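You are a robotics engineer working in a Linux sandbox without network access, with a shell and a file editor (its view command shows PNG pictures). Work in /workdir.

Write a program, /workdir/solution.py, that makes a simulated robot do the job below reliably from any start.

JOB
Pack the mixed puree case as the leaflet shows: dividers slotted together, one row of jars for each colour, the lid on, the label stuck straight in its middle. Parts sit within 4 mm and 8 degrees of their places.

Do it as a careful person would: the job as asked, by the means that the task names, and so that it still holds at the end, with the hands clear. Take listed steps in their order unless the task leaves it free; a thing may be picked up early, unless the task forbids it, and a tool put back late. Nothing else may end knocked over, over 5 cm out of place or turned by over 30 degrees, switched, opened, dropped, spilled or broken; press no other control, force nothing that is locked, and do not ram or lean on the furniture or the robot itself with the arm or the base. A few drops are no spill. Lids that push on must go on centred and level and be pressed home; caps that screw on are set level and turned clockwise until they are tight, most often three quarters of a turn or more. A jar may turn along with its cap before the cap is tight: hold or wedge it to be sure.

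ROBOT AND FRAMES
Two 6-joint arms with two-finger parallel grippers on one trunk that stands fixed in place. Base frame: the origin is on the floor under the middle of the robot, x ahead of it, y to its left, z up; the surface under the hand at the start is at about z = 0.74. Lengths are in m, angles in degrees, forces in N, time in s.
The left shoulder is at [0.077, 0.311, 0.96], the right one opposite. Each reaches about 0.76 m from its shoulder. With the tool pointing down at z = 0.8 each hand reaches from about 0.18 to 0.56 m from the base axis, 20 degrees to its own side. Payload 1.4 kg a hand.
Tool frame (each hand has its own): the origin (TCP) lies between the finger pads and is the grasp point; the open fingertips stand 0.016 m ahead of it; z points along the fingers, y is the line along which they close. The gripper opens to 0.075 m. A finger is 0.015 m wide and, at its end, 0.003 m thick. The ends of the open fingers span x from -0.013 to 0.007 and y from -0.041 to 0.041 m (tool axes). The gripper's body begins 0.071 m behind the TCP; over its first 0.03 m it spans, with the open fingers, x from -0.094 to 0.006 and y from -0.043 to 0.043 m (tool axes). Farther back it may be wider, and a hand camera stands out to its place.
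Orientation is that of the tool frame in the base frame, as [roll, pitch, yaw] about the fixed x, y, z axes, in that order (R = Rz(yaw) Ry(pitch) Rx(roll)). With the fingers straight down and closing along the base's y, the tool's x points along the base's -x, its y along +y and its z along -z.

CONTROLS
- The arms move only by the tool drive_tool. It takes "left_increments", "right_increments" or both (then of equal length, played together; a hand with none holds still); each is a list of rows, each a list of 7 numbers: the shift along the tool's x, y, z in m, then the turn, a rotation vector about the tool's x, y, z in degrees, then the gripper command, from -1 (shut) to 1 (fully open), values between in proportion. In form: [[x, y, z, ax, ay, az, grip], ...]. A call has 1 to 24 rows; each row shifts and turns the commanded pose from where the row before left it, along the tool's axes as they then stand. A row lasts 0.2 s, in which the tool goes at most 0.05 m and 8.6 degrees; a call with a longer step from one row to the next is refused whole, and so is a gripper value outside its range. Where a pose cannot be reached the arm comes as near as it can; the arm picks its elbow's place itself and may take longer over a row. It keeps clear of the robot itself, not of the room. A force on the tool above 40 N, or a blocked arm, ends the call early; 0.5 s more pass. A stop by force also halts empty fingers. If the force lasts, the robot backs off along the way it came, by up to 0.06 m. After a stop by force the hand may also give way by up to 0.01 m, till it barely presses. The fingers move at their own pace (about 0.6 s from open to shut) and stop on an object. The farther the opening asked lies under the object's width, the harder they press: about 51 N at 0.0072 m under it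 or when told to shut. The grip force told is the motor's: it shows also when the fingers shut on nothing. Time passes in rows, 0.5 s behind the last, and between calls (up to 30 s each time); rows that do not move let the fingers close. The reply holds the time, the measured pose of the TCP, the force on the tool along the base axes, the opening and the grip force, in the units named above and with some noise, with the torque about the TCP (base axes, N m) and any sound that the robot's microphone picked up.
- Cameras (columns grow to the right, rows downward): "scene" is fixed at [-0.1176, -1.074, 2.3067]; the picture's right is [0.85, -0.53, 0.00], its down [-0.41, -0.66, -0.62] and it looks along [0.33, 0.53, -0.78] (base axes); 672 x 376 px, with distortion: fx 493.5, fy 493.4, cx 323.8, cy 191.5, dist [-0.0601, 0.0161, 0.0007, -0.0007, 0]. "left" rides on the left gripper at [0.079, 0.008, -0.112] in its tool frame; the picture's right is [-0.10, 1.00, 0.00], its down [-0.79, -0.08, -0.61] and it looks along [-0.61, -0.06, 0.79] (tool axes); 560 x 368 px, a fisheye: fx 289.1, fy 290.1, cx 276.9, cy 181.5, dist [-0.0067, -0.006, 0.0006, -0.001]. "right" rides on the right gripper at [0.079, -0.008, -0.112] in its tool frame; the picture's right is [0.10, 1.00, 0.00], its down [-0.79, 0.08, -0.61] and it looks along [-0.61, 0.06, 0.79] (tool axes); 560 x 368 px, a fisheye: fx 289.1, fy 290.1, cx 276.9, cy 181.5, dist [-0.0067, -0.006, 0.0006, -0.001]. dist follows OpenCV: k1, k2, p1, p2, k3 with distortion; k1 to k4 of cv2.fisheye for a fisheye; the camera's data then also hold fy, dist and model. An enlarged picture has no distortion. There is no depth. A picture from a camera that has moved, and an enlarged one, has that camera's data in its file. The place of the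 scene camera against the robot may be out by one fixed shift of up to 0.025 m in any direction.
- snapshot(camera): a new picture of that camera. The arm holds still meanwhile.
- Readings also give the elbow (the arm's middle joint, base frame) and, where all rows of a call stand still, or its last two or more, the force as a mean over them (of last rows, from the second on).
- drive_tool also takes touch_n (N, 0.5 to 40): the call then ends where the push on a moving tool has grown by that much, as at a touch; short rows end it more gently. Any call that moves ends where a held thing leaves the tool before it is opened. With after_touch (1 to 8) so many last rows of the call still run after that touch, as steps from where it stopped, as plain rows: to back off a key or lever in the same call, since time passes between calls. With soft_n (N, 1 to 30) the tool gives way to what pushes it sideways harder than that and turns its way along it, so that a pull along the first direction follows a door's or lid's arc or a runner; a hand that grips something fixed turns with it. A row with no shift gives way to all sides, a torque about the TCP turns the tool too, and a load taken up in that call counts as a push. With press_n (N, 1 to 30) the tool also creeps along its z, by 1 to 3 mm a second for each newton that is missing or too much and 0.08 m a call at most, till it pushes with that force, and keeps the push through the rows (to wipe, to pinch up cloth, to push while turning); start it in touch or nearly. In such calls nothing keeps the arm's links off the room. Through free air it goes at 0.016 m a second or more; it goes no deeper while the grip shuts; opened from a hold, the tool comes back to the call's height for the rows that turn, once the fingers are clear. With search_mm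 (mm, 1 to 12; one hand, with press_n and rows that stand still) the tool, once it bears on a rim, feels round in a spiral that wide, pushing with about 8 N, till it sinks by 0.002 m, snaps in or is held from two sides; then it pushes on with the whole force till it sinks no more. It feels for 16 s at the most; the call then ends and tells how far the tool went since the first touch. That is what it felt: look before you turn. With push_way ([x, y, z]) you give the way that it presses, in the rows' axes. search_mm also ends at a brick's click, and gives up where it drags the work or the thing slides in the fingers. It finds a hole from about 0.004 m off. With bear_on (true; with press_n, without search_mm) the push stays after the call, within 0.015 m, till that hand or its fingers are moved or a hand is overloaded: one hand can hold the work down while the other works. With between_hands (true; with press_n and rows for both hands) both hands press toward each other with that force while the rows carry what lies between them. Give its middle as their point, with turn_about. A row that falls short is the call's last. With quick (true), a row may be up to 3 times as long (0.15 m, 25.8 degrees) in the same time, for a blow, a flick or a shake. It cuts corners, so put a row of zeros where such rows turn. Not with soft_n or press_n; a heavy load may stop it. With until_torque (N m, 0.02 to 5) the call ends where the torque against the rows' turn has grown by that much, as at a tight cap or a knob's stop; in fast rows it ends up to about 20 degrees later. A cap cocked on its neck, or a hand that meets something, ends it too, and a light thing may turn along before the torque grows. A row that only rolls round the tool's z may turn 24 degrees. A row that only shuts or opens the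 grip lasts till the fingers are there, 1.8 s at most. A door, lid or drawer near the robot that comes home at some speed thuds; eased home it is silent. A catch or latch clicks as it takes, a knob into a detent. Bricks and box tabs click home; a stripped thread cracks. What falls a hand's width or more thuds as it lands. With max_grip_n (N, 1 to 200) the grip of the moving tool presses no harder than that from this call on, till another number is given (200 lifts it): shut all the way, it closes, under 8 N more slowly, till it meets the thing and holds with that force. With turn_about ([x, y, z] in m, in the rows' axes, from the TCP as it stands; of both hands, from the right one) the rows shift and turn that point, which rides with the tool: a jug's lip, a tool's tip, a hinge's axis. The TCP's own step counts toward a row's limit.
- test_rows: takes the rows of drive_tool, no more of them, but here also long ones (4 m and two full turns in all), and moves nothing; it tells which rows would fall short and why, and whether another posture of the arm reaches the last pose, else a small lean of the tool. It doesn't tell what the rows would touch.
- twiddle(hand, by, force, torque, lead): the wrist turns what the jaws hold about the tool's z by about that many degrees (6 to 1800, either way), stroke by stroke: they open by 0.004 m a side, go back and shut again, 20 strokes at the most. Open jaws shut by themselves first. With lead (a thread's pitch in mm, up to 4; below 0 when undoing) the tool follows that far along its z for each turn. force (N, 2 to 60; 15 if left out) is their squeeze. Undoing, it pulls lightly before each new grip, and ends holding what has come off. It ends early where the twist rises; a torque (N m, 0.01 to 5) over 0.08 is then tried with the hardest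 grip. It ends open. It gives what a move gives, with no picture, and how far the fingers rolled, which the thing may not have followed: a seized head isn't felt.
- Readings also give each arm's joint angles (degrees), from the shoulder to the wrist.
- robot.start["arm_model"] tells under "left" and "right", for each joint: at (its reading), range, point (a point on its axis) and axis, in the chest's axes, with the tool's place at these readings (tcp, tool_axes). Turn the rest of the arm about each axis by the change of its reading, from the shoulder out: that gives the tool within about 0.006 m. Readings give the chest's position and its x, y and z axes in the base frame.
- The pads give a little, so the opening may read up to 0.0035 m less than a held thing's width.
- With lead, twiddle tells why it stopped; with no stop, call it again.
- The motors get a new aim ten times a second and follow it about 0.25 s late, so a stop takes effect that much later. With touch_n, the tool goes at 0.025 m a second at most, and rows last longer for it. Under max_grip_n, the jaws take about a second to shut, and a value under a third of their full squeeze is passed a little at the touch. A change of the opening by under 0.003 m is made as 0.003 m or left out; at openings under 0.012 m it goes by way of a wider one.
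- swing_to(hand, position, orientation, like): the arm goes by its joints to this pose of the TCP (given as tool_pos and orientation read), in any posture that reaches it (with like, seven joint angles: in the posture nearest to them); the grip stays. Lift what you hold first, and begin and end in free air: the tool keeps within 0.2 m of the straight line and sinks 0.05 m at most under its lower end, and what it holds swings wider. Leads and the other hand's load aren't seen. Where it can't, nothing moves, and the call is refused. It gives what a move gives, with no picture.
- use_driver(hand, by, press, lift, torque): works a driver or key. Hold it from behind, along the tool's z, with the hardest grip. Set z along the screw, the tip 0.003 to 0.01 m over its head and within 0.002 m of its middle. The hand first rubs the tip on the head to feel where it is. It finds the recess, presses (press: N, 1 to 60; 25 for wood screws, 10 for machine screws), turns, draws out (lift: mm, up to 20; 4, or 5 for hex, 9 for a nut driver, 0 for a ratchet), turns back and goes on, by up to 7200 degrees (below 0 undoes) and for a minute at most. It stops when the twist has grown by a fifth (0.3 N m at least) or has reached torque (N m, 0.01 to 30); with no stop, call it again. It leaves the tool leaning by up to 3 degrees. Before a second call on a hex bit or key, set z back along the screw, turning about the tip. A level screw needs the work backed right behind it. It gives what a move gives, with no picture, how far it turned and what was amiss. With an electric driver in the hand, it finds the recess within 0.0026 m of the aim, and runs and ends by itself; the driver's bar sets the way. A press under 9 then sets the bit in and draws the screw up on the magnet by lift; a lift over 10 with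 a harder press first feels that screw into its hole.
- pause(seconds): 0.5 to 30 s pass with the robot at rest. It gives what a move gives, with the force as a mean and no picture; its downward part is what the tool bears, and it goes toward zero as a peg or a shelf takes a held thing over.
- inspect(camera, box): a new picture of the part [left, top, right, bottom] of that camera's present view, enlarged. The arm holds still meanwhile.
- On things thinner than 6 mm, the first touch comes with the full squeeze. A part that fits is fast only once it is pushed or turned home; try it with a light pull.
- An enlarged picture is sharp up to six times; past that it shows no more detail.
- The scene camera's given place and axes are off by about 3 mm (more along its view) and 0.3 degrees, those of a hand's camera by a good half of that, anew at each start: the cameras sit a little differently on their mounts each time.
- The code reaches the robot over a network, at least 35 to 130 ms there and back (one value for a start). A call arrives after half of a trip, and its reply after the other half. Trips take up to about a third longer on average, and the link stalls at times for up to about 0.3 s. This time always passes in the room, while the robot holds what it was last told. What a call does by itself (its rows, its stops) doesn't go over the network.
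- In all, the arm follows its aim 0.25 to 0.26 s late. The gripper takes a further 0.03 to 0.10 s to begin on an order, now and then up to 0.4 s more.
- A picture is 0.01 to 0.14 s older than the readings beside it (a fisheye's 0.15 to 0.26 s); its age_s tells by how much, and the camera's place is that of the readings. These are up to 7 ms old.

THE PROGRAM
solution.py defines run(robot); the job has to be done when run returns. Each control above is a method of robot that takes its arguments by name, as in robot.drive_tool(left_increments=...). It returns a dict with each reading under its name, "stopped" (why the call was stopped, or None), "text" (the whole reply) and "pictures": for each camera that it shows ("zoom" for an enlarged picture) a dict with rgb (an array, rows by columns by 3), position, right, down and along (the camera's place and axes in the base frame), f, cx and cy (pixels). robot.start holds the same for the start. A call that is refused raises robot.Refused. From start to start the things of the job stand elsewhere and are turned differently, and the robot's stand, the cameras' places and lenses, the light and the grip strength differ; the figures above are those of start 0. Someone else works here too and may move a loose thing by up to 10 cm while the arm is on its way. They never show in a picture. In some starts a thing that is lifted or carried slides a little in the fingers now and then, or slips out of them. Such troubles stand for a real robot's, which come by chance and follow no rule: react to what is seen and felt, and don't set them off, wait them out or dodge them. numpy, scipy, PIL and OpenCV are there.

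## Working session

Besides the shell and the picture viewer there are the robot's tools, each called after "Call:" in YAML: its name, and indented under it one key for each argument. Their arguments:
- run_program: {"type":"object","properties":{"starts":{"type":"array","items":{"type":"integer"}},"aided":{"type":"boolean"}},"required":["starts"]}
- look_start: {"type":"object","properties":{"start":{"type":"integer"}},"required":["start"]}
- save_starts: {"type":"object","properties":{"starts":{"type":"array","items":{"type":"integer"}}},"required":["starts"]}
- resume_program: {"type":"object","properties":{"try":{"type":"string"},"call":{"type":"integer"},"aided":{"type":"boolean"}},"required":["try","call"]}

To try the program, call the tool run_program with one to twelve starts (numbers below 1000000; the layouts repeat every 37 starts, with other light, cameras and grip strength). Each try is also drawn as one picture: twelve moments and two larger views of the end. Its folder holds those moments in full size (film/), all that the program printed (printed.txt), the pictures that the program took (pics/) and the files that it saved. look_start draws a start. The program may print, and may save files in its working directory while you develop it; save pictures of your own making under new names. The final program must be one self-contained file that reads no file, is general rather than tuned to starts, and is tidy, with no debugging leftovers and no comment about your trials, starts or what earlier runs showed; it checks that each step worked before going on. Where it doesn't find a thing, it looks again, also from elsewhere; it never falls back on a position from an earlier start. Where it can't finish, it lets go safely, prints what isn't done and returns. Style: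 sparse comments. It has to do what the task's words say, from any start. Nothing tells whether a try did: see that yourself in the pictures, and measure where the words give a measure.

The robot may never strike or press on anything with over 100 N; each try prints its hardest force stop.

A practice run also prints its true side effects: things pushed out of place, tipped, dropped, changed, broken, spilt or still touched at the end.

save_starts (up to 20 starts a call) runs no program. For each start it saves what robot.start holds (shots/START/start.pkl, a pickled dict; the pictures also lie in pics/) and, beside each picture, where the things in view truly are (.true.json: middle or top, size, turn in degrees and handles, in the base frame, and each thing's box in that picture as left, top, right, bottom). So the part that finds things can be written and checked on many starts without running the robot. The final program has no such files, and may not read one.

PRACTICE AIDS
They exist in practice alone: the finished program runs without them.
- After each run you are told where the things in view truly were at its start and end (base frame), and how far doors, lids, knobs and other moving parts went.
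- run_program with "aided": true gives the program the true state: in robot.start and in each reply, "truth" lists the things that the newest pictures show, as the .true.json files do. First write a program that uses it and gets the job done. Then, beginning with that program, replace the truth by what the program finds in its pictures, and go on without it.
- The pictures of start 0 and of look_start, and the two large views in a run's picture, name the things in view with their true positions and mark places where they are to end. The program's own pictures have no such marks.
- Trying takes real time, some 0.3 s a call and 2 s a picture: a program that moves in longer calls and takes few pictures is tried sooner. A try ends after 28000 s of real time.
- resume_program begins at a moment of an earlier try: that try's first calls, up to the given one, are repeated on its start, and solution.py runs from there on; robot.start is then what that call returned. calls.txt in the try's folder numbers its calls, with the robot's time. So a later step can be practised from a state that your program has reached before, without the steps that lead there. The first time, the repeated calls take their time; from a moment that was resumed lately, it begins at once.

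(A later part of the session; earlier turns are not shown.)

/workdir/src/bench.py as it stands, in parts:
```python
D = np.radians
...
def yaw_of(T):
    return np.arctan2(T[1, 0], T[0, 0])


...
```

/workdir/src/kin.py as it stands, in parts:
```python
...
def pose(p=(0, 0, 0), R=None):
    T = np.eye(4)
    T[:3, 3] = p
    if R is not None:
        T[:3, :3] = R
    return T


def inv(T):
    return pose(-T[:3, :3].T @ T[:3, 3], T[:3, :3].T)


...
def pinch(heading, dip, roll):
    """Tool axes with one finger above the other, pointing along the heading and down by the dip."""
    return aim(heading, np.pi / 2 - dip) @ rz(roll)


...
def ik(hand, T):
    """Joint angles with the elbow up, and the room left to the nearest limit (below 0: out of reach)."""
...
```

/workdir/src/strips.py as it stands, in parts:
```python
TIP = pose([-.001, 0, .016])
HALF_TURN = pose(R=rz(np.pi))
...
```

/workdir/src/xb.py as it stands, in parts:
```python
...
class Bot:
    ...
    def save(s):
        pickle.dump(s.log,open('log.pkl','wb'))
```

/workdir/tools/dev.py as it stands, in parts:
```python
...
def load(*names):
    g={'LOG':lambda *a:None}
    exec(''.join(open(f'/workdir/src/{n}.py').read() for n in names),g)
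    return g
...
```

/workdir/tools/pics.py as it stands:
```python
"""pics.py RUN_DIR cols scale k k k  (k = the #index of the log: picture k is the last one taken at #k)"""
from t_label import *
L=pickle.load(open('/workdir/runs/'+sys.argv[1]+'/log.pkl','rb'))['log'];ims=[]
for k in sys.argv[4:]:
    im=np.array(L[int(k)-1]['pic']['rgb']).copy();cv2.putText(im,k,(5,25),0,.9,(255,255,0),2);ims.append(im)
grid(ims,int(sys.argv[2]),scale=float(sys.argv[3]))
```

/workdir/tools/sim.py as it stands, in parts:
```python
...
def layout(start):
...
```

```bash
cd /workdir && cat src/track.py src/shot.py src/find.py src/view.py; cat tools/sim.py tools/stubs.py tools/mklay.py
```

```text
def sample(img, uv):
    uv = np.asarray(uv, np.float32)
    flat = uv.reshape(-1, 2)
    pad = -len(flat) % 512
    flat = np.concatenate([flat, np.zeros((pad, 2), np.float32)]).reshape(-1, 512, 2)
    out = cv2.remap(img, flat, None, cv2.INTER_LINEAR, borderMode=cv2.BORDER_REPLICATE)
    out = out.reshape(-1, *img.shape[2:])
    return out[:len(out) - pad].reshape(*uv.shape[:-1], *img.shape[2:])


def edge(a, b, side, channel=0, width=0., step=.005):
    """Samples on a line: point, tangent, the way to the brighter side, channel, ridge width."""
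    a, b = np.asarray(a, float), np.asarray(b, float)
    n = max(2, int(np.linalg.norm(b - a) / step))
    P = a + (b - a) * ((np.arange(n) + .5) / n)[:, None]
    rest = np.r_[(b - a) / np.linalg.norm(b - a), side, channel, width]
    return np.c_[P, np.tile(rest, (n, 1))]


def nudge(T, d):
    """Shift and turn a pose in its own frame."""
    return T @ pose(d[:3], rotmat(d[3:]))


def profiles(view, T, E, maps, free, reach):
    """Edge strength across each visible sample, and how a change of pose moves the sample."""
    P = E[:, :3]
    uv = view.project(apply(T, P))
    along = view.project(apply(T, P + 1e-4 * E[:, 3:6])) - uv
    across = view.project(apply(T, P + 1e-4 * E[:, 6:9])) - uv
    along /= np.linalg.norm(along, axis=1, keepdims=True) + 1e-12
    normal = np.c_[-along[:, 1], along[:, 0]]
    scale = (normal * across).sum(1)
    normal *= np.where(scale < 0, -1, 1)[:, None]
    seen = (uv > 2).all(1) & (uv < [view.w - 3, view.h - 3]).all(1) & (sample(free, uv) > .99)
    seen &= apply(T, P)[:, 2] > .01
    E, P, uv, along, normal, scale = E[seen], P[seen], uv[seen], along[seen], normal[seen], abs(scale[seen])
    if len(E) < 4:
        return None
    offs = np.arange(-reach, reach + .1, .5)
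    grid = uv[:, None] + offs[None, :, None] * normal[:, None]
    half = np.maximum(E[:, 10] * scale * 5e3, np.where(E[:, 10] > 0, .9, 0))[:, None, None] * normal[:, None]
    score = np.zeros(grid.shape[:2])
    for c, img in enumerate(maps):
        m = E[:, 9] == c
        if not m.any():
            continue
        n, t = normal[m, None], 1.5 * along[m, None]

        def rise(g):
            return sum(sample(img, g + n + k * t) - sample(img, g - n + k * t) for k in (-1, 0, 1)) / 3
        up, down = rise(grid[m] - half[m]), -rise(grid[m] + half[m])
        ridge = np.sqrt(np.maximum(up, 0) * np.maximum(down, 0))
        score[m] = np.where(E[m, 10:] > 0, ridge, up)
    score *= sample(free, grid) > .99
    J = np.stack([((view.project(apply(nudge(T, d), P)) - uv) * normal).sum(1) for d in np.eye(6) * 1e-5], 1) / 1e-5
    return np.maximum(score, 0), J, seen


def track(view, T, E, maps, free, cov, strong=.25, noise=1., slack=1.):
    """Fit a model's pose in the camera to the picture's edges, given its likely pose and spread."""
    rng = np.random.default_rng(0)
    L = np.linalg.cholesky(cov + 1e-12 * np.eye(6))
    got = profiles(view, T, E, maps, free, 1)
    if got is None:
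        return None
    spread = np.percentile(np.linalg.norm(got[1] @ L, axis=1), 80)
    reach = int(np.clip(3 * spread, 4, 40))
    z = np.zeros(6)
    if reach > 4:
        score, J, _ = profiles(view, T, E, maps, free, reach)
        score = np.minimum(score / strong, 1.5).astype(np.float32)
        pick = slice(None, None, max(1, len(J) // 120))
        score, A = score[pick], 2 * (J @ L)[pick]
        Z = rng.normal(size=(2500, 6)) * 1.3
        for blur in (reach / 8, reach / 12, reach / 18, 1., .7, .5):
            blur = max(blur, .5)
            soft = cv2.dilate(score, np.ones((1, 2 * int(blur * 1.5) + 1), np.uint8))
            soft = np.pad(cv2.GaussianBlur(soft, (0, 1), 2 * blur), ((0, 0), (1, 1)))
            at = np.clip(np.rint(Z @ A.T).astype(int) + 2 * reach + 1, 0, 4 * reach + 2)
            value = soft[np.arange(len(A)), at].mean(1) - .004 * (Z ** 2).sum(1)
            best = Z[np.argsort(-value)[:50]]
            z = best[0]
            stir = np.linalg.cholesky(np.linalg.inv(A.T @ A / len(A) / (2 * blur) ** 2 * 6 + 4 * np.eye(6)))
            Z = np.r_[best, best[rng.integers(50, size=1500)] + rng.normal(size=(1500, 6)) @ stir.T]
    d = L @ z
    for reach, tol in ((4, 1.5), (3, 1.), (2, .7), (2, .7)):
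        got = profiles(view, nudge(T, d), E, maps, free, reach + 1)
        if got is None:
            return None
        score, J, seen = got
        offs = np.arange(-reach - 1, reach + 1.1, .5)
        k = np.argmax((score * np.exp(-.5 * (offs / (1.5 * reach)) ** 2))[:, 1:-1], 1) + 1
        i = np.arange(len(k))
        for _ in range(2):
            k = np.clip(k + (score[i, k + 1] > score[i, k]) - 1 * (score[i, k - 1] > score[i, k]), 1, len(offs) - 2)
        a, b, c = score[i, k - 1], score[i, k], score[i, k + 1]
        miss = offs[k] + np.clip(.25 * (a - c) / np.minimum(a - 2 * b + c, -1e-9), -.5, .5)
        clear = np.clip(b / strong * 2 - .6, 0, 1) * (b >= np.maximum(a, c))
        A, z0 = J @ L, np.linalg.solve(L, d)
        dz = np.zeros(6)
        for _ in range(5):
            w = clear / (1 + ((miss - A @ dz) / tol / slack) ** 2) ** 2 / noise ** 2
            H = A.T @ (w[:, None] * A) + np.eye(6)
            dz = np.linalg.solve(H, A.T @ (w * miss) - z0)
        d = L @ (z0 + dz)
    miss = miss - A @ dz
    good = np.zeros(len(E), bool)
    good[seen] = (clear > .5) & (abs(miss) < slack)
    info = J.T @ (w[:, None] * J)
    return {'T': nudge(T, d), 'info': info, 'pull': np.linalg.solve(info + 1e-3 * np.eye(6), J.T @ (w * miss)),
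            'cov': L @ np.linalg.inv(H) @ L.T, 'good': good, 'seen': seen, 'shift': d, 'miss': miss,
            'share': good.sum() / seen.sum(), 'count': int(good.sum()), 'odd': np.linalg.norm(z0 + dz)}


def finger_outline(half):
    """Corners of one finger (tool axes) at half an opening."""
    return np.array([[x, half + y, z] for z, back, thick in FINGER for x, y in ((.006, 0), (.006, thick), (back, 0), (back, thick * .6))])


FINGER = [(.016, -.008, .003), (.005, -.016, .005), (-.005, -.022, .0075), (-.015, -.028, .0105),
          (-.03, -.037, .0165), (-.045, -.055, .022), (-.062, -.09, .025)]
OUTLINE_SHIFT = [.0001, -.0004, -.0025]


class Shot(View):
    """A hand camera's picture with colour maps, and the part of it that the hand leaves free."""

    def __init__(self, pic, arm):
        super().__init__(pic)
        self.hand, self.arm, self.link = arm.hand, arm, arm.link()
        self.free = np.ones((self.h, self.w), np.float32)
        for side in (1, -1):
            self.hide(apply(inv(self.mount), finger_outline(arm.opening / 2) * [1, side, 1]), 5)
        self.hide(apply(inv(self.mount), [[x, y, z] for x in (-.094, .006) for y in np.linspace(-.05, .05, 7)
                                          for z in (-.064, -.11)]), 5)
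        if self.model == 'fisheye':
            u, v = np.meshgrid(np.arange(self.w) - self.c[0], np.arange(self.h) - self.c[1])
            self.free[np.hypot(u, v) > 1.02 * self.f[0]] = 0
        rgb = cv2.GaussianBlur(self.raw.astype(np.float32), (0, 0), .6)
        px = rgb[::3, ::3][self.free[::3, ::3] > 0]
        grey = np.full(3, 110, np.float32)
        for limit in (.3, .15):
            n = px / grey
            plain = (np.ptp(n, axis=1) < limit * n.max(1)) & (px.mean(1) > 45) & (px.max(1) < 235)
            if plain.sum() > 50:
                tint = np.median(px[plain] / px[plain].mean(1, keepdims=True), axis=0)
                grey = 110 * tint
        self.rgb = rgb / grey
        log = np.log(self.rgb + .08)
        self.rg, self.gb = log[..., 0] - log[..., 1], log[..., 1] - log[..., 2]
        self.blue = np.ascontiguousarray(self.rgb[..., 2])
        self.looks = {}

    @property
    def mount(self):
        return self.arm.mount

    def hide(self, P, margin):
        hull = cv2.convexHull(np.clip(self.project(P), -2000, 2000).astype(np.int32))
        cv2.fillPoly(self.free, [hull], 0)
        cv2.polylines(self.free, [hull], True, 0, 2 * margin)

    def camera(self):
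        return true_tool(self.hand, self.link, self.arm.err) @ self.mount

    def in_sight(self, Q):
        uv = self.project(Q)
        inside = (Q[..., 2] > .01) & (uv > 0).all(-1) & (uv < [self.w - 1, self.h - 1]).all(-1)
        return uv, inside & (sample(self.free, uv) > .99)

    def at(self, img, P):
        """A map's values at points in the room, and whether each is in sight."""
        uv, seen = self.in_sight(apply(inv(self.camera()), P))
        return sample(img, uv), seen

    def colour(self, name):
        """How much each pixel has a named look, from 0 to 1."""
        if name not in self.looks:
            rg, gb = self.rg, self.gb
            margin = {'purple': lambda: np.minimum(-gb - .2, rg - .08),
                      'green': lambda: np.minimum(gb - .22, -rg - .2),
                      'orange': lambda: np.minimum(rg - .44, gb - .25),
                      'brown': lambda: np.minimum(np.minimum(rg - .08, .46 - rg), gb - .2),
                      'teal': lambda: np.minimum(-rg - .13, .2 - abs(gb)),
                      'tinted': lambda: np.hypot(rg, gb) - .27,
                      'white': lambda: np.log(self.rgb.min(2) + .08) / 16,
                      'line': lambda: cv2.morphologyEx(self.blue, cv2.MORPH_TOPHAT, np.ones((9, 9))) / 4 - .07}[name]()
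            self.looks[name] = np.clip(.5 + margin / .12, 0, 1)
        return self.looks[name]


def true_mount(shots):
    """The camera's pose on the hand, from the outline of the open fingers in some pictures."""
    E = []
    for s in (1, -1):
        for (z0, b0, t0), (z1, b1, t1) in zip(FINGER[:4], FINGER[1:]):
            E.append(edge([.006, s * (.0375 + t0), z0], [.006, s * (.0375 + t1), z1], [0, s, 0], step=.002))
            E.append(edge([b0, s * .0375, z0], [b1, s * .0375, z1], [0, -s, 0], step=.002))
    E = np.concatenate(E)
    E[:, :3] += OUTLINE_SHIFT
    grey = np.median([shot.rgb.mean(2) for shot in shots], 0)
    fit = track(shots[0], inv(shots[0].mount), E, [grey], np.ones_like(grey), np.diag([3, 3, 3, 3, 3, 3]) ** 2 * 1e-6, .15, slack=1.5)
    LOG('mount', shots[0].hand, fit)
    return inv(fit['T']) if fit and fit['share'] > .7 else shots[0].mount


def slide(before, after, P):
    """How points P of a held thing (tool axes) have slid between the pads from one picture to the next."""
    def texture(shot, blur):
        grey = np.log(shot.rgb.mean(2) + .08)
        return cv2.GaussianBlur(grey, (0, 0), blur) - cv2.GaussianBlur(grey, (0, 0), 3 * blur)

    def values(shot, img, moves):
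        Q = np.array([apply(inv(shot.mount) @ pose([x, 0, z], ry(a)), P) for x, z, a in moves])
        v = np.tanh(sample(img, shot.project(Q)) / .1)
        v -= v.mean(1, keepdims=True)
        return v / (np.linalg.norm(v, axis=1, keepdims=True) + 1e-6)
    P = P[before.in_sight(apply(inv(before.mount), P))[1]]
    best, grid = np.zeros(3), np.mgrid[-4:5, -4:5, -4:5].reshape(3, -1).T * [.002, .002, .06]
    for blur, span in ((3, 1), (1.6, .35), (.8, .1)):
        moves = np.r_[[[0, 0, 0]], best + span * grid]
        match = values(after, texture(after, blur), moves) @ values(before, texture(before, blur), moves[:1])[0]
        best = moves[np.argmax(match - .015 * ((moves / [.004, .004, .1]) ** 2).sum(1))]
    LOG('slide', best * [1e3, 1e3, 57.3], match[0], match.max())
    if match.max() < .3:
        return None
    return pose([best[0], 0, best[1]], ry(best[2])) if match.max() > match[0] + .06 else pose()


TABLE = .74
CELL = .003


def floor_grid(z, box=(.1, .9, -.75, .75)):
    x, y = np.meshgrid(np.arange(box[0], box[1], CELL), np.arange(box[2], box[3], CELL), indexing='ij')
    return np.stack([x, y, np.full_like(x, z)], -1)


def peaks(score, count, apart):
    score = score.copy()
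    for _ in range(count):
        i, j = np.unravel_index(np.argmax(score), score.shape)
        yield i, j, score[i, j]
        cv2.circle(score, (int(j), int(i)), int(apart / CELL), -9, -1)


def search(shot, z, pattern, box, yaws, count=2):
    """Likely places of a flat pattern: (look, weight, rectangles as x0, x1, y0, y1) at height z."""
    P = floor_grid(z, box)
    maps = {}
    for look, _, _ in pattern:
        value, seen = shot.at(shot.colour(look), P)
        maps[look] = ((2 * value - 1) * seen).astype(np.float32)
    n = int(max(np.hypot(*np.abs(np.reshape(r, (2, 2))).max(1)) for _, _, rects in pattern for r in rects) / CELL) + 1
    u, v = np.mgrid[-n:n + 1, -n:n + 1] * CELL
    scores = []
    for yaw in yaws:
        x, y = u * np.cos(yaw) + v * np.sin(yaw), v * np.cos(yaw) - u * np.sin(yaw)
        kernels = dict.fromkeys(maps, 0)
        for look, weight, rects in pattern:
            inside = np.any([(x >= r[0]) & (x <= r[1]) & (y >= r[2]) & (y <= r[3]) for r in rects], 0)
            kernels[look] = kernels[look] + weight * inside / inside.sum()
        scores.append(sum(cv2.filter2D(maps[k], -1, kernels[k].astype(np.float32), borderType=cv2.BORDER_CONSTANT)
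                          for k in maps))
    scores = np.array(scores) / sum(abs(weight) for _, weight, _ in pattern)
    return [(score, pose([*P[i, j, :2], TABLE], rz(yaws[np.argmax(scores[:, i, j])])))
            for i, j, score in peaks(scores.max(0), count, .05)]


def mirrored(*rects):
    return [r for x0, x1, y0, y1 in rects for r in ((x0, x1, y0, y1), (-x1, -x0, -y1, -y0))]


CASE_PATTERN = [('tinted', 1, [(-.1, .1, -.07, .07)]),
                ('tinted', 1, mirrored((-.105, .105, .068, .079), (.095, .107, -.078, .078))),
                ('tinted', -1.5, mirrored((-.12, .12, .087, .1), (.116, .13, -.09, .09))),
                ('line', 1.5, mirrored((-.11, .11, .083, .089), (.113, .12, -.085, .085)))]
LID_PATTERN = [('brown', 1, [(-.12, .12, -.06, .06)]), ('teal', 2, mirrored((-.12, .12, .07, .09))),
               ('teal', -.5, mirrored((.13, .15, -.09, .09))), ('brown', -.7, mirrored((.13, .15, -.06, .06)))]
RACK = [(-.06, .115), (-.03, .115), (0, .0825), (.03, .0825), (.06, .0825)]
RACK_PATTERN = [('line', 2, [(-a, a, y - .002, y + .002) for y, a in RACK]),
                ('line', -1, [(-.08, .08, y + .008, y + .022) for y, _ in RACK[:4]]),
                ('brown', .5, [(-.075, .075, -.06, .06)]),
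                ('line', -.7, mirrored((.09, .115, -.003, .003)) + [(s * .1 - .012, s * .1 + .012, y - .003, y + .003)
                                                                   for s in (1, -1) for y in (.03, .06)])]
LABEL_PATTERN = [('white', 1, [(-.035, .035, -.035, .035)]),
                 ('white', -1, mirrored((-.045, .045, .042, .052), (.042, .049, -.045, .045)))]


class View:
    """A picture with its lens; points are given in the camera's frame."""

    def __init__(self, pic):
        self.raw = np.asarray(pic['rgb'])
        self.h, self.w = self.raw.shape[:2]
        self.f = np.array([pic['f'], pic.get('fy', pic['f'])], float)
        self.c = np.array([pic['cx'], pic['cy']], float)
        self.model = pic.get('model')
        self.k = np.asarray(pic.get('dist', [0] * 5), float)
        u, _, vt = np.linalg.svd(np.c_[pic['right'], pic['down'], pic['along']])
        self.told = pose(pic['position'], u @ vt)

    def project(self, P):
        P = np.asarray(P, float)
        k = self.k
        if self.model == 'fisheye':
            r = np.hypot(P[..., 0], P[..., 1]) + 1e-12
            t = np.minimum(np.arctan2(r, P[..., 2]), 1.7)
            t2 = t * t
            xy = P[..., :2] * (t * (1 + t2 * (k[0] + t2 * (k[1] + t2 * (k[2] + t2 * k[3])))) / r)[..., None]
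        else:
            xy = P[..., :2] / np.maximum(P[..., 2:], 1e-3)
            if self.model == 'radial':
                x, y = xy[..., 0], xy[..., 1]
                r2 = np.minimum(x * x + y * y, 2)
                g = 1 + r2 * (k[0] + r2 * (k[1] + r2 * k[4]))
                xy = np.stack([x * g + 2 * k[2] * x * y + k[3] * (r2 + 2 * x * x),
                               y * g + 2 * k[3] * x * y + k[2] * (r2 + 2 * y * y)], -1)
        return xy * self.f + self.c

    def rays(self, uv):
        want = (np.asarray(uv, float) - self.c) / self.f
        xy = want.copy()
        for _ in range(6):
            if self.model == 'fisheye':
                t = np.linalg.norm(xy, axis=-1, keepdims=True) + 1e-12
                d = np.concatenate([xy * np.sin(t) / t, np.cos(t)], -1)
            else:
                d = np.concatenate([xy, np.ones_like(xy[..., :1])], -1)
            xy = xy + want - (self.project(d) - self.c) / self.f
        return d / np.linalg.norm(d, axis=-1, keepdims=True)
"""offline kinematic mock: python3 tools/sim.py [-v] starts...  (runs solution.py w/o dbg, perception bypassed)"""
import sys,json,pickle,traceback,time,os
import numpy as np
np.set_printoptions(precision=1,suppress=True,linewidth=200)
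src=open('/workdir/solution.py').read().split('\nimport pickle, traceback')[0]
verbose='-v' in sys.argv
g={'LOG':(lambda *a:print('  ',*[('%.4g'%x if isinstance(x,float) else x) for x in a]) if verbose else None)}
g['save_state']=lambda *a:None
exec(compile(src,'solution.py','exec'),g);globals().update({k:v for k,v in g.items() if not k.startswith('__')})
class Refused(Exception): pass
class Fake:
    Refused=Refused
    def __init__(s,start):
        s.start=pickle.load(open(f'/workdir/shots/{start}/start.pkl','rb'))
        s.cmd={h:reading(s.start,h) for h in SIDE};s.q={h:ik(h,s.cmd[h])[0] for h in SIDE};s.open={h:.075 for h in SIDE};s.calls=0;s.rows=0;s.pics=0;s.worst=[]
    def reply(s):
        r={'stopped':None,'text':''}
        for h in SIDE:
            T=fk(h,s.q[h]);r[h+'_tool_pos']=T[:3,3];r[h+'_orientation']=Rot.from_matrix(T[:3,:3]).as_euler('xyz',degrees=True);r[h+'_opening']=s.open[h];r[h+'_wrist_force']=[0,0,0]
        s.calls+=1;return r
    def drive_tool(s,left_increments=None,right_increments=None,**o):
        for h,rows in (('left',left_increments),('right',right_increments)):
            if not rows: continue
            assert 1<=len(rows)<=24
            arm=s.job.arms[h]
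            for r in rows:
                assert np.linalg.norm(r[:3])<=.05 and np.linalg.norm(r[3:6])<=8.6 and -1<=r[6]<=1,r
                s.cmd[h]=nudge(s.cmd[h],np.r_[r[:3],np.radians(r[3:6])]);qc=ik(h,s.cmd[h])[0];qc=qc-arm.sag(qc)
                f=np.radians([[.35,1.1,.2,.9,.65,.6],[.35,1.1,1.1,.4,.65,.6]])
                s.q[h]=np.clip(s.q[h],qc-f[0],qc+f[1]);s.rows+=1
                want=(r[6]+1)/2*.075
                s.open[h]=max(want,s.width(h) if want<.001 else 0)
        return s.reply()
    def width(s,h):
        arm=s.job.arms[h]
        if arm.held: t=arm.held
        else:
            P=apply(arm.tool(),[0,0,.012]);things=s.job.standing+s.job.rack.strips+list(s.job.packed)
            def dist(t):
                p=apply(inv(s.job.where(t)),P);return min(np.linalg.norm(np.maximum(abs(p-c)-hh,0)) for c,hh in t.solids)
            t=min(things,key=dist)
            if dist(t)>.006: return 0.
        return {Strip:.0023,Jar:.042,Lid:.026,Label:.0001,Case:.007,Rack:.01}[type(t)]
    def swing_to(s,hand,position,orientation):
        s.cmd[hand]=pose(position,Rot.from_euler('xyz',orientation,degrees=True).as_matrix());return s.reply()
    def pause(s,seconds): return s.reply()
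class Pic:
    def __init__(s,arm): s.arm,s.hand=arm,arm.hand;s.C=arm.tool()@arm.mount
    def camera(s): return s.C
def layout(start):
    real=f'/workdir/layouts/{start%37}.pkl'
    if os.path.exists(real): return pickle.load(open(real,'rb'))
    t=json.load(open(f'/workdir/shots/{start}/pics/000_scene.true.json'));t=t if isinstance(t,list) else t['things']
    P=lambda k,z=.74:pose([*k['centre'][:2],z],rz(np.radians(k['yaw'])));rng=np.random.default_rng(start)
    L={'case':P(t[0]),'rack':P(t[3])};c,r=L['case'][:3,3],L['rack'][:3,3]
    L['lid']=pose([r[0]+.225,min(r[1]-.06,c[1]-.3),.7965],rz(np.radians(rng.uniform(80,100))))
    jars=[np.array(k['centre'][:2]) for k in t[6:]]
    for _ in range(999):
        p=np.array([c[0]+rng.uniform(.13,.22),c[1]+rng.uniform(.34,.45)])
        if all(np.linalg.norm(p+[.02,0]-j)>.11 for j in jars): break
    L['label']=pose([*p,.815],rz(np.radians(rng.uniform(-100,-80))))
    while len(jars)<12:
        p=c[:2]+rng.uniform([-.17,-.2],[.15,.5])
        if all(np.linalg.norm(p-j)>.09 for j in jars) and all((abs(apply(inv(L[k]),[*p,0])[:2])>m).any() for k,m in (('case',[.165,.133]),('rack',[.16,.12]),('lid',[.17,.14]),('label',[.1,.13]))): jars.append(p)
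    for i,k in enumerate(rng.permutation(12)): L[f'{list(Jar.HUES)[i//4]} jar {i%4+1}']=pose([*jars[k],.74])
    return L
def simulate(start,run=None):
    robot=Fake(start);L=layout(start)
    init=Bench.__init__
    def new(self,r): init(self,r);r.job=self
    def picture(self,arm): robot.pics+=1;return Pic(arm)
    def spot(self,thing,shots,**o):
        if thing not in self.standing: self.stand(thing,L[thing.name])
        return True
    def count(self,shots,*a,**o):
        for j in self.jars:
            if j not in self.standing and j not in self.packed: self.stand(j,L[j.name])
        return True
    Bench.__init__,Bench.picture,Bench.check,Bench.spot,Bench.count_jars=new,picture,lambda *a,**k:True,spot,count
    if os.path.exists('/workdir/tools/stubs.py'): exec(open('/workdir/tools/stubs.py').read(),g)
    t=time.time();log=[];old=g['LOG'];g['LOG']=lambda *a:(log.append(a),old(*a))
    try: (run(robot,L) if run else g['run'](robot));out='ok'
    except Exception as e: out=traceback.format_exc()[-900:] if verbose else repr(e)+' '+'>'.join(f.name for f in traceback.extract_tb(e.__traceback__)[2:])
    Bench.__init__=init;g['LOG']=old
    drops=[round(a[5][2]*1e3) for a in log if a[0]=='direct']
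    print(start,np.round(L['case'][:2,3]*1e3),round(np.degrees(yaw_of(L['case']))),out,'| calls',robot.calls,'pics',robot.pics,'detours',sum(a[0]=='detour' for a in log),'drops',drops,*[a[2] for a in log if a[:2]==('note','trouble')],'%.0fs'%(time.time()-t),flush=True)
if __name__=='__main__':
    for s in [int(a) for a in sys.argv[1:] if a!='-v']: simulate(s)
Bench.measure_held = lambda self, shot: True
true_mount = lambda shots: shots[0].arm.mount
Jar.shows_cap = lambda *a: True
Jars.count_cells = lambda *a: None
Closing.watch = lambda *a: None
"layouts/N.pkl from the first pictures' beliefs in runs"
import glob,pickle,os,re,sys
os.makedirs('/workdir/layouts',exist_ok=True)
for f in sorted(glob.glob('/workdir/runs/0*_start*/log.pkl'))[::-1]:
    n=int(re.search(r'start(\d+)',f)[1])%37
    if os.path.exists(f'/workdir/layouts/{n}.pkl') or int(f.split('/')[3][:3])<14: continue
    L=pickle.load(open(f,'rb'))['log']
    for e in L:
        t=e.get('things',{})
        if sum('jar' in k for k in t)==12 and all(k in t for k in('lid','label','rack','case')):
            pickle.dump(t,open(f'/workdir/layouts/{n}.pkl','wb'));print(n,f.split('/')[3],*[(k,(t[k][:2,3]*1e3).round().astype(int).tolist()) for k in('case','rack','lid','label')]);break
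```

```bash
cd /workdir && python3 tools/mklay.py; cd tools; python3 - <<'E'
import pickle,glob,numpy as np
for f in sorted(glob.glob('/workdir/layouts/*.pkl'),key=lambda f:int(f.split('/')[-1][:-4])):
    t=pickle.load(open(f,'rb'))
    print(f.split('/')[-1],*[(k,(t[k][:2,3]*1e3).round().astype(int).tolist(),round(np.degrees(np.arctan2(t[k][1,0],t[k][0,0])))) for k in('case','rack','lid','label')])
E
python3 - <<'E'
import json
for s in range(20):
    t=json.load(open(f'/workdir/shots/{s}/pics/000_scene.true.json'));t=t if isinstance(t,list) else t['things']
    print(s,[round(x,3) for x in t[0]['centre'][:2]],round(t[0]['yaw']),[round(x,3) for x in t[3]['centre'][:2]],round(t[3]['yaw']))
E
cat /workdir/tools/t_lid.py /workdir/tools/t_lid3.py
```

```text
9 033_start9 ('case', [446, -75]) ('rack', [358, -347]) ('lid', [554, -311]) ('label', [634, 340])
18 033_start18 ('case', [447, -50]) ('rack', [404, -356]) ('lid', [614, -390]) ('label', [706, 286])
12 033_start12 ('case', [456, -92]) ('rack', [353, -390]) ('lid', [543, -473]) ('label', [642, 245])
0.pkl ('case', [488, -68], 91) ('rack', [394, -313], -94) ('lid', [616, -416], 80) ('label', [687, 311], -93)
1.pkl ('case', [505, -60], 1) ('rack', [312, -398], -89) ('lid', [557, -398], 94) ('label', [531, 287], -88)
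2.pkl ('case', [470, -25], 86) ('rack', [406, -353], -102) ('lid', [642, -336], 83) ('label', [708, 329], -61)
5.pkl ('case', [498, -74], 91) ('rack', [405, -316], -89) ('lid', [589, -413], 90) ('label', [676, 318], -92)
9.pkl ('case', [446, -75], 180) ('rack', [358, -347], -80) ('lid', [554, -311], 89) ('label', [634, 340], -66)
12.pkl ('case', [456, -92], 85) ('rack', [353, -390], -91) ('lid', [543, -473], 91) ('label', [642, 245], -72)
16.pkl ('case', [499, -131], 94) ('rack', [399, -393], -92) ('lid', [628, -464], 110) ('label', [672, 229], -75)
18.pkl ('case', [447, -50], 176) ('rack', [404, -356], -91) ('lid', [614, -390], 99) ('label', [706, 286], -74)
0 [0.484, -0.066] -89 [0.391, -0.31] -94
1 [0.477, -0.153] 179 [0.308, -0.397] -89
2 [0.474, -0.023] -94 [0.411, -0.35] -102
3 [0.563, -0.067] -2 [0.399, -0.346] -96
4 [0.414, -0.052] 97 [0.409, -0.32] -97
5 [0.499, -0.073] -89 [0.406, -0.314] -89
6 [0.447, -0.078] -84 [0.384, -0.341] -88
7 [0.356, -0.059] -176 [0.322, -0.339] -79
8 [0.393, -0.03] 162 [0.355, -0.3] -97
9 [0.45, -0.073] 179 [0.362, -0.346] -80
10 [0.467, -0.206] -86 [0.372, -0.504] -88
11 [0.537, -0.153] -96 [0.39, -0.412] -94
12 [0.456, -0.092] -95 [0.354, -0.39] -91
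13 [0.584, -0.188] -97 [0.454, -0.464] -86
14 [0.401, -0.051] -88 [0.299, -0.309] -100
15 [0.547, -0.121] -93 [0.478, -0.427] -99
16 [0.499, -0.128] -86 [0.399, -0.39] -92
17 [0.452, -0.128] -92 [0.409, -0.405] -90
18 [0.446, -0.048] 176 [0.402, -0.354] -91
19 [0.505, -0.121] 177 [0.346, -0.375] -95
from sim import *
g['LOG']=lambda *a:print(a[1],end=' plans: ')
for st in map(int,sys.argv[1:]):
    r=Fake(st);job=Job(r);r.job=job;L=layout(st);job.rack.strips=[]
    for t in (job.case,job.rack,job.lid,job.label): job.stand(t,L[t.name])
    t=time.time();p=job.plan_lid();I=lambda v:np.round(v).astype(int).tolist()
    print(st,I(L['case'][:2,3]*1e3),round(np.degrees(yaw_of(L['case']))),I(L['lid'][:2,3]*1e3),p and ('%.1f'%p[0],I(((L['lid']@p[1])[:2,3]-L['lid'][:2,3])*1e3),I(np.degrees([yaw_of(L['lid']@p[1]),*p[2:]])),[round(np.degrees(w[2])) for w in job.lid_puts(inv(on_skirt(*p[1:3])),job.room(job.right,[job.lid],True))]),'%.0fs'%(time.time()-t),flush=True)
from sim import *
def packed(r,L):
    job=Job(r);job.rack.strips=[]
    for t in (job.case,job.rack,job.lid,job.label): job.stand(t,L[t.name])
    job.jars = [Jar(colour, i) for colour in Jar.HUES for i in range(4)];job.far_side=1
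    for s in job.strips: job.packed[s]=job.seat(s)
    for k,j in enumerate(job.jars): job.packed[j]=job.cells(j.colour)[k%4]
    job.park(job.left);job.park(job.right);return job
def run(r,L):
    job=packed(r,L);job.fetch_lid();job.put_lid()
if __name__=='__main__':
    for s in [int(a) for a in sys.argv[1:] if a!='-v']: simulate(s,run)
```

```bash
cd /workdir && python3 tools/pics.py runs/033_start18 4 0.6 113 114 116 117 119 121 122 124 2>&1 | tail -2; tail -32 runs/033_start18/log.txt | cut -c1-160
```

```text
                  ~~~~^^^^^^^^^^^^^^^^^^^^^^^^^^^^^^^^^^^^^^^^^^^^^^
FileNotFoundError: [Errno 2] No such file or directory: '/workdir/runs/runs/033_start18/log.pkl'
#107 sink 46.2 [ 0.6  0.1 -1.2]
#107 sink 41.2 [-0.5 -0.3 -0.1]
#107 sink 36.0 [-0.3  0.1  1. ]
#107 sink 32.4 [ 0.1 -0.   0.6]
#107 sink 29.6 [-0.6 -0.4 -0.6]
#107 sink 25.5 [-0.3 -0.9 -0.5]
#107 sink 20.0 [ 0.1 -0.1  1. ]
#107 sink 15.6 [-0.1 -0.1  1.4]
#107 sink 13.5 [-0.1 -0.1 -0.5]
#107 sink 8.7 [-0.4 -0.2  0.3]
#107 sink 4.8 [-0.4  0.   0.2]
#107 sink 1.2 [-0.3 -0.6 -0.2]
#107 sink 0.9 [-0.3 -0.2 -2.9]
#108 check right case n90/90 odd0.5 d[-0.7  0.8 -0.1] [ 0. -0. -0.]
#108 cap orange jar 4 n23/48 odd0.9 d[-0.5  1.5  0.4] [-0. -0.  0.] 0.9982 1
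#109 check right lid n186/186 odd0.2 d[0.1 0.4 0.1] [0. 0. 0.]
#110 check right lid n169/170 odd0.6 d[-0.  -0.1 -0. ] [-0.  -0.  -0.1]
#110 lid plans 13
#110 note lid plan (0.5376 -0.5072 0.7692|[ 0.   0.  -6.4]) [90. 12. 12.]
#111 check right lid n71/77 odd0.5 d[-0.5  0.  -0.9] [0. 0. 0.]
#113 width 0.0299 0.03224
#114 width 0.0265 0.026
#115 width 0.026
#117 check left case n119/119 odd0.4 d[-0.9 -0.9  0. ] [-0.  0. -0.]
#118 watch lid n102/103 odd1.3 d[-3.4  0.7 -2.5] [-0.2  1.6 -1.9]
#119 watch lid n130/133 odd0.6 d[-0.2 -0.  -0.6] [ 0.1 -0.1  0.1]
#119 lid 2 [-1.4  0.3  0.6] [-0.8  1.   0.5]
#120 watch lid n137/141 odd0.3 d[-0.4 -0.1 -0. ] [ 0.1  0.  -0. ]
#120 lid 3 [-0.  -1.2  0.2] [ 0.2 -1.3 -1.5]
#121 watch lid n138/141 odd0.3 d[ 0.4 -0.  -0.2] [0.  0.1 0.2]
#121 lid 4 [-0.2  0.1  0.8] [-0.6 -0.7 -1.6]
#122 watch lid n137/140 odd0.7 d[ 0.8 -0.5 -0. ] [ 0.1 -0.   0.1]
```

```bash
cd /workdir && cat tools/pics.py; python3 tools/pics.py 033_start18 4 0.6 113 114 116 117 119 121 122 124 2>&1 | tail -2
```

```text
"""pics.py RUN_DIR cols scale k k k  (k = the #index of the log: picture k is the last one taken at #k)"""
from t_label import *
L=pickle.load(open('/workdir/runs/'+sys.argv[1]+'/log.pkl','rb'))['log'];ims=[]
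for k in sys.argv[4:]:
    im=np.array(L[int(k)-1]['pic']['rgb']).copy();cv2.putText(im,k,(5,25),0,.9,(255,255,0),2);ims.append(im)
grid(ims,int(sys.argv[2]),scale=float(sys.argv[3]))
```

View /tmp/m.png

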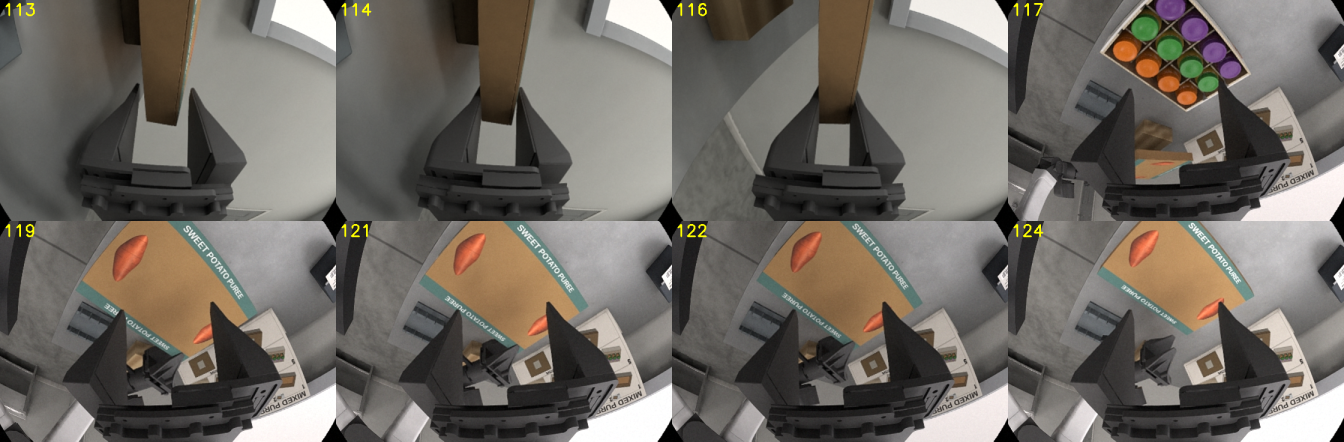

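```bash
cd /workdir && cat src/x2.py; cat tools/t_label.py tools/dev.py | head -80; ls runs | tail -20; tail -3 runs/033_start18/calls.txt | cut -c1-200; ls start0/pics; grep -l label shots/*/pics/*.true.json | head
```

```text
TIP = pose([-.001, 0, .016])


def zoom(robot, shot, P, w=168):
    u, v = shot.pixels(P)
    h = w * 368 // 560
    u, v = int(np.clip(u - w / 2, 0, 560 - w)), int(np.clip(v - h / 2, 0, 368 - h))
    robot.inspect(camera=shot.hand, box=[u, v, u + w, v + h])


def run(robot):
    job = Bench(robot)
    left, right, label = job.left, job.right, job.label
    job.survey()
    job.circle(left, label, [(-35, 35, .18), (35, 45, .18)])
    W = job.where(label)
    LOG('label', W)
    at = lambda x, y, z, dip, turn=0: W @ pose([x, y, z], pinch(np.pi / 2 + D(turn), D(dip), D(90))) @ inv(TIP)
    def go(*a, pic=True):
        T = at(*a)
        left.line(T, .003)
        r = robot.pause(seconds=.5)
        LOG('go', a, left.miss(T, TIP[:3, 3])[0] * 1e3, left.opening, r['left_wrist_force'])
        if pic:
            zoom(robot, job.picture(left), apply(left.tool(), [0, 0, .05]), 260)
    left.fingers(.024)
    job.standing.remove(label)
    job.travel(left, at(0, -.07, .04, 28))
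    left.line(at(0, -.055, -.003, 28), .01)
    go(0, -.026, -.003, 28, pic=False)
    LOG('width', left.fingers(0, 50, 4))
    for a in ((0, -.026, .008, 28), (0, -.025, .018, 28), (0, -.023, .03, 28), (0, -.021, .042, 28)):
        go(*a)
from dev import *
g=load('kin','view','track','shot','arm','world','find','models','room');globals().update(g)
class logged:
    def __init__(s,path): s.L=pickle.load(open(path if '/' in path else f'/workdir/runs/{path}/log.pkl','rb'))['log']
    def __len__(s): return len(s.L)
    def __getitem__(s,k):
        if isinstance(k,slice): return (s[i] for i in range(*k.indices(len(s.L))))
        e=s.L[k];a=FakeArm(e['hand'],e['mount']);a.opening=e['opening'];a.q=e['link'].copy();a.err=e['err'][:18]
        if len(e['err'])>18: a.q+=e['err'][18:]*(a.q-[0,.4,1.4,1.,1.57,0])
        t=Shot(e['pic'],a);t.e=e;return t
def top(s,c,z,half=.08,res=.0004):
    x,y=np.meshgrid(np.arange(half,-half,-res),np.arange(half,-half,-res),indexing='ij')
    P=np.stack([x+c[0],y+c[1],0*x+z],-1);v,seen=s.at(s.raw.astype(np.float32),P);return v*(.3+.7*seen[...,None])
if __name__=='__main__':
    ims=[]
    import re
    for st in (3,0,13):
        S=logged(f'/workdir/runs/015_start{st}/log.pkl')
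        c=[float(v) for v in re.search(r'label \S+ \((\S+) (\S+)',open(f'/workdir/runs/015_start{st}/log.txt').read()).groups()]
        print(st,len(S),c)
        ims+=[top(s,c,.815,.08,.0006) for s in S[-4:]]
    grid(ims,4)
import sys,pickle,json,glob
import numpy as np,cv2
from PIL import Image
np.set_printoptions(precision=3,suppress=True,linewidth=200)
def load(*names):
    g={'LOG':lambda *a:None}
    exec(''.join(open(f'/workdir/src/{n}.py').read() for n in names),g)
    return g
def grid(ims,cols,out='/tmp/m.png',scale=1):
    ims=[cv2.resize(i,None,fx=scale,fy=scale,interpolation=cv2.INTER_AREA if scale<1 else cv2.INTER_CUBIC) if scale!=1 else i for i in ims]
    ims=[np.dstack([i]*3) if i.ndim==2 else i for i in ims]
    h=max(i.shape[0] for i in ims);w=max(i.shape[1] for i in ims)
    W=np.zeros((h*((len(ims)+cols-1)//cols),w*cols,3),np.uint8)
    for k,i in enumerate(ims): W[k//cols*h:k//cols*h+i.shape[0],k%cols*w:k%cols*w+i.shape[1]]=np.clip(i,0,255)
    Image.fromarray(W).save(out)
def dots(im,uv,col=(255,0,255),s=1):
    for u,v in np.asarray(uv).reshape(-1,2):
        u=int(round((u+.5)*s-.5));v=int(round((v+.5)*s-.5))
        if 0<=u<im.shape[1] and 0<=v<im.shape[0]: im[v:v+2,u:u+2]=col
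    return im
class FakeArm:
    def __init__(s,hand,mount): s.hand,s.mount,s.err,s.q,s.play,s.opening=hand,mount,np.zeros(18),np.zeros(6),np.zeros(6),.075
    def link(s): return s.q
    def moved_to(s,q): pass
    told_mount=np.eye(4)
def shots(g,path):
    L=pickle.load(open(path,'rb'));arms={};out=[]
    for e in L['log']:
        a=arms.setdefault(e['hand'],FakeArm(e['hand'],e['mount']));a.opening=e['opening'];a.q=e['link']
        s=g['Shot'](e['pic'],a);s.tag=e['tag'];out.append(s)
    return arms,out,L.get('truth')
025_start14
026_start0
026_start16
027_start0
027_start16
028_start16
029_start0
029_start1
029_start16
030_start0
030_start16
030_start2
031_start0
032_start0
032_start16
032_start2
032_start5
033_start12
033_start18
033_start9
841 1169.1 s snapshot
842 1171.7 s drive_tool
843 1171.7 s snapshot
000_left.json
000_left.png
000_right.json
000_right.png
000_scene.json
000_scene.png
```

```bash
cd /workdir && ls runs/033_start18 runs/033_start18/film; python3 - <<'E'
import pickle,json
L=pickle.load(open('/workdir/runs/033_start18/log.pkl','rb'))['log']
for e in L[::-1]:
    t=e['truth']
    if t and any('label' in k['name'] for k in t):
        for k in t:
            if 'label' in k['name'] or 'lid' in k['name'] or k['name']=='case' or 'leaf' in k['name']: print(k)
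        break
E
```

```text
runs/033_start18:
before_lid.pkl
calls.txt
film
film.png
log.pkl
log.txt
pics
printed.txt
solution.py
state.pkl

runs/033_start18/film:
00_0s.png
01_43s.png
02_85s.png
03_129s.png
04_188s.png
05_268s.png
06_417s.png
07_573s.png
08_748s.png
09_873s.png
10_1020s.png
11_1172s.png
```

```bash
cd /workdir && python3 - <<'E'
from PIL import Image
im=Image.open('runs/033_start18/film.png');print(im.size)
w,h=im.size
im.crop((0,int(h*.55),w,h)).save('/tmp/m.png')
E
python3 - <<'E'
import pickle,json
L=pickle.load(open('/workdir/runs/033_start18/log.pkl','rb'))['log']
print([k for k in L[-1]['truth'] or []])
E
```

```text
(1280, 1000)
[{'name': 'puree case', 'centre': [0.444, -0.048, 0.777], 'size': [0.241, 0.176, 0.075], 'yaw': 175.0, 'tilt': 0, 'foot_top_z': [0.74, 0.815]}, {'name': 'long divider strip', 'centre': [0.448, -0.019, 0.77], 'size': [0.23, 0.003, 0.048], 'yaw': -5.0, 'tilt': 0, 'foot_top_z': [0.745, 0.794]}, {'name': 'long divider strip', 'centre': [0.443, -0.077, 0.77], 'size': [0.23, 0.003, 0.048], 'yaw': -5.0, 'tilt': 0, 'foot_top_z': [0.745, 0.794]}, {'name': 'short divider strip', 'centre': [0.502, -0.053, 0.769], 'size': [0.165, 0.003, 0.05], 'yaw': 86.0, 'tilt': 0, 'foot_top_z': [0.744, 0.794]}, {'name': 'short divider strip', 'centre': [0.445, -0.048, 0.769], 'size': [0.165, 0.003, 0.05], 'yaw': 85.0, 'tilt': 0, 'foot_top_z': [0.744, 0.794]}, {'name': 'short divider strip', 'centre': [0.388, -0.043, 0.769], 'size': [0.165, 0.003, 0.05], 'yaw': 85.0, 'tilt': 0, 'foot_top_z': [0.744, 0.794]}, {'name': 'puree jar', 'centre': [0.356, -0.097, 0.778], 'size': [0.052, 0.051, 0.068], 'yaw': 99.0, 'tilt': 0, 'foot_top_z': [0.744, 0.812]}, {'name': 'puree jar', 'centre': [0.411, -0.103, 0.778], 'size': [0.052, 0.051, 0.068], 'yaw': 15.0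, 'tilt': 0, 'foot_top_z': [0.744, 0.812]}, {'name': 'puree jar', 'centre': [0.468, -0.108, 0.778], 'size': [0.052, 0.051, 0.068], 'yaw': -50.0, 'tilt': 0, 'foot_top_z': [0.744, 0.812]}, {'name': 'puree jar', 'centre': [0.526, -0.113, 0.778], 'size': [0.052, 0.051, 0.068], 'yaw': -167.0, 'tilt': 0, 'foot_top_z': [0.744, 0.812]}, {'name': 'puree jar', 'centre': [0.475, -0.05, 0.778], 'size': [0.052, 0.051, 0.068], 'yaw': -176.0, 'tilt': 0, 'foot_top_z': [0.744, 0.812]}, {'name': 'puree jar', 'centre': [0.358, -0.04, 0.778], 'size': [0.052, 0.051, 0.068], 'yaw': -165.0, 'tilt': 0, 'foot_top_z': [0.744, 0.812]}, {'name': 'puree jar', 'centre': [0.53, -0.053, 0.778], 'size': [0.052, 0.051, 0.068], 'yaw': 26.0, 'tilt': 0, 'foot_top_z': [0.744, 0.812]}, {'name': 'puree jar', 'centre': [0.533, 0.003, 0.778], 'size': [0.052, 0.051, 0.068], 'yaw': -140.0, 'tilt': 0, 'foot_top_z': [0.744, 0.812]}, {'name': 'puree jar', 'centre': [0.479, 0.005, 0.778], 'size': [0.052, 0.051, 0.068], 'yaw': 16.0, 'tilt': 0, 'foot_top_z': [0.744, 0.812]}, {'name': 'puree jar', 'centre': [0.42, 0.012, 0.778], 'size': [0.052, 0.051, 0.068], 'yaw': -76.0, 'tilt': 0, 'foot_top_z': [0.744, 0.812]}]
```

View /tmp/m.png

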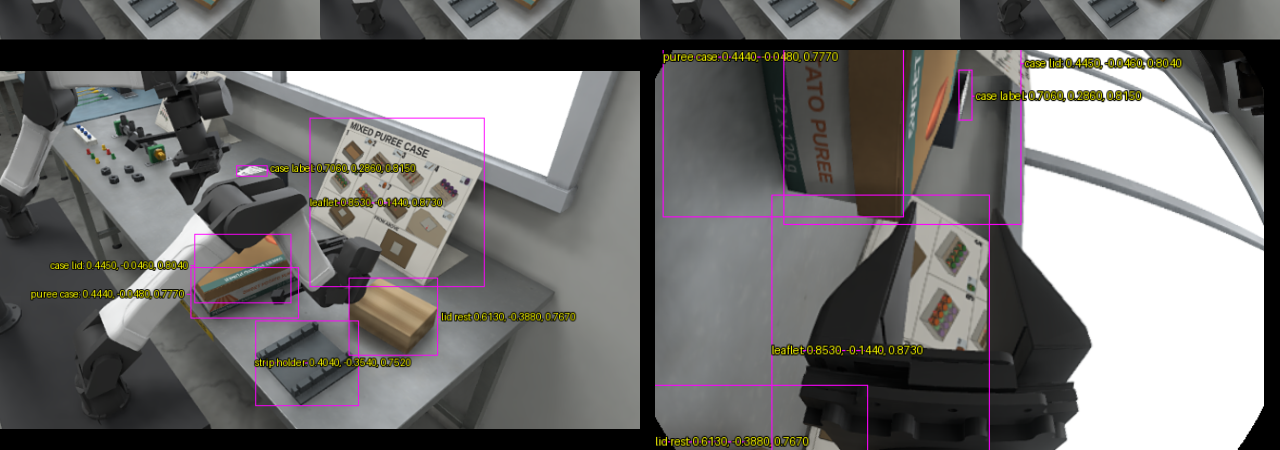

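```bash
cd /workdir/tools && cat > t_tmp.py <<'E'
from sim import *
from itertools import product
def on_label(side,turn,dip,roll,z=0): return pose([side*.028,-.025,z],pinch(np.pi/2+D(turn),D(dip),D(roll)))@inv(TIP)
for st in (0,1,2,9,12,16,18):
    L=layout(st);W=L['label'];C=L['case']
    print(st,'label',round(np.degrees(yaw_of(W))),'case',round(np.degrees(yaw_of(C))))
    for roll in (90,-90):
        s=''
        for turn in range(-60,61,15):
            side=-1 if turn<=0 else 1
            a=ik('left',W@on_label(side,turn,25,roll))[1]
            b=max(ik('left',C@pose([0,0,.08])@F@on_label(side,turn,30,roll))[1] for F in (pose(),HALF_TURN))
            s+='%4d:%4d/%4d '%(turn,a*100,b*100)
        print('  ',roll,s)
E
OMP_NUM_THREADS=1 python3 t_tmp.py
```

```text
0 label -93 case 91
   90  -60: -74/  30  -45: -22/  48  -30:   9/  58  -15:  30/  67    0:  46/  54   15:  58/   6   30:  48/ -75   45:  30/ -90   60: -21/ -77 
   -90  -60: -63/  66  -45:  14/  52  -30:  39/  40  -15:  52/  19    0:  59/  -7   15:  38/ -58   30:  20/-102   45:  -4/ -61   60: -45/-107 
1 label -88 case 1
   90  -60: -67/ -71  -45: -14/-107  -30:  12/ -74  -15:   7/ -86    0:  11/ -35   15:  32/   5   30:  54/  28   45:  46/  48   60:  38/  61 
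   -90  -60:  42/-107  -45:  55/ -58  -30:  39/-118  -15:  22/ -54    0:  11/  18   15:  11/  58   30:   1/  69   45: -40/  57   60:-105/  41 
2 label -61 case 86
   90  -60:  12/  18  -45:  32/  28  -30:  48/  34  -15:  56/  47    0:  47/  67   15:   8/  40   30: -62/   6   45:-141/ -72   60:-216/ -52 
   -90  -60:  38/  57  -45:  51/  40  -30:  57/  30  -15:  42/  29    0:  25/   5   15:  -5/ -41   30: -45/ -94   45:-107/ -67   60:-137/ -53 
9 label -66 case 180
   90  -60:  -2/ -60  -45:  22/ -60  -30:  40/ -82  -15:  55/ -78    0:  68/ -29   15:  50/  11   30:  29/  34   45: -37/  37   60:-115/  48 
   -90  -60:  51/ -89  -45:  65/ -45  -30:  62/ -76  -15:  50/   4    0:  34/  38   15:   5/  70   30: -30/  50   45: -87/  38   60: -65/  34 
12 label -72 case 85
   90  -60:   5/  28  -45:  28/  45  -30:  45/  53  -15:  61/  70    0:  66/  58   15:  42/  15   30:  15/ -61   45: -68/ -90   60:-144/ -72 
   -90  -60:  54/  65  -45:  66/  50  -30:  61/  42  -15:  46/  22    0:  28/  -4   15:  -2/ -54   30: -42/-106   45:-104/ -56   60: -64/-107 
16 label -75 case 94
   90  -60:   3/  40  -45:  26/  58  -30:  43/  59  -15:  58/  47    0:  59/  28   15:  33/ -85   30:   0/-157   45: -86/-102   60:-164/-107 
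   -90  -60:  42/  63  -45:  56/  49  -30:  63/  30  -15:  47/   8    0:  31/ -22   15:   2/ -77   30: -33/ -83   45: -91/-141   60: -83/-115 
18 label -74 case 176
   90  -60:  -4/  -6  -45:  20/ -72  -30:  38/ -61  -15:  53/-102    0:  53/ -48   15:  29/  -2   30:  -5/  24   45: -83/  28   60:-164/  36 
   -90  -60:  23/-106  -45:  43/ -58  -30:  54/ -61  -15:  52/ -23    0:  36/  33   15:  11/  68   30: -18/  51   45: -67/  36   60: -83/  28 
```

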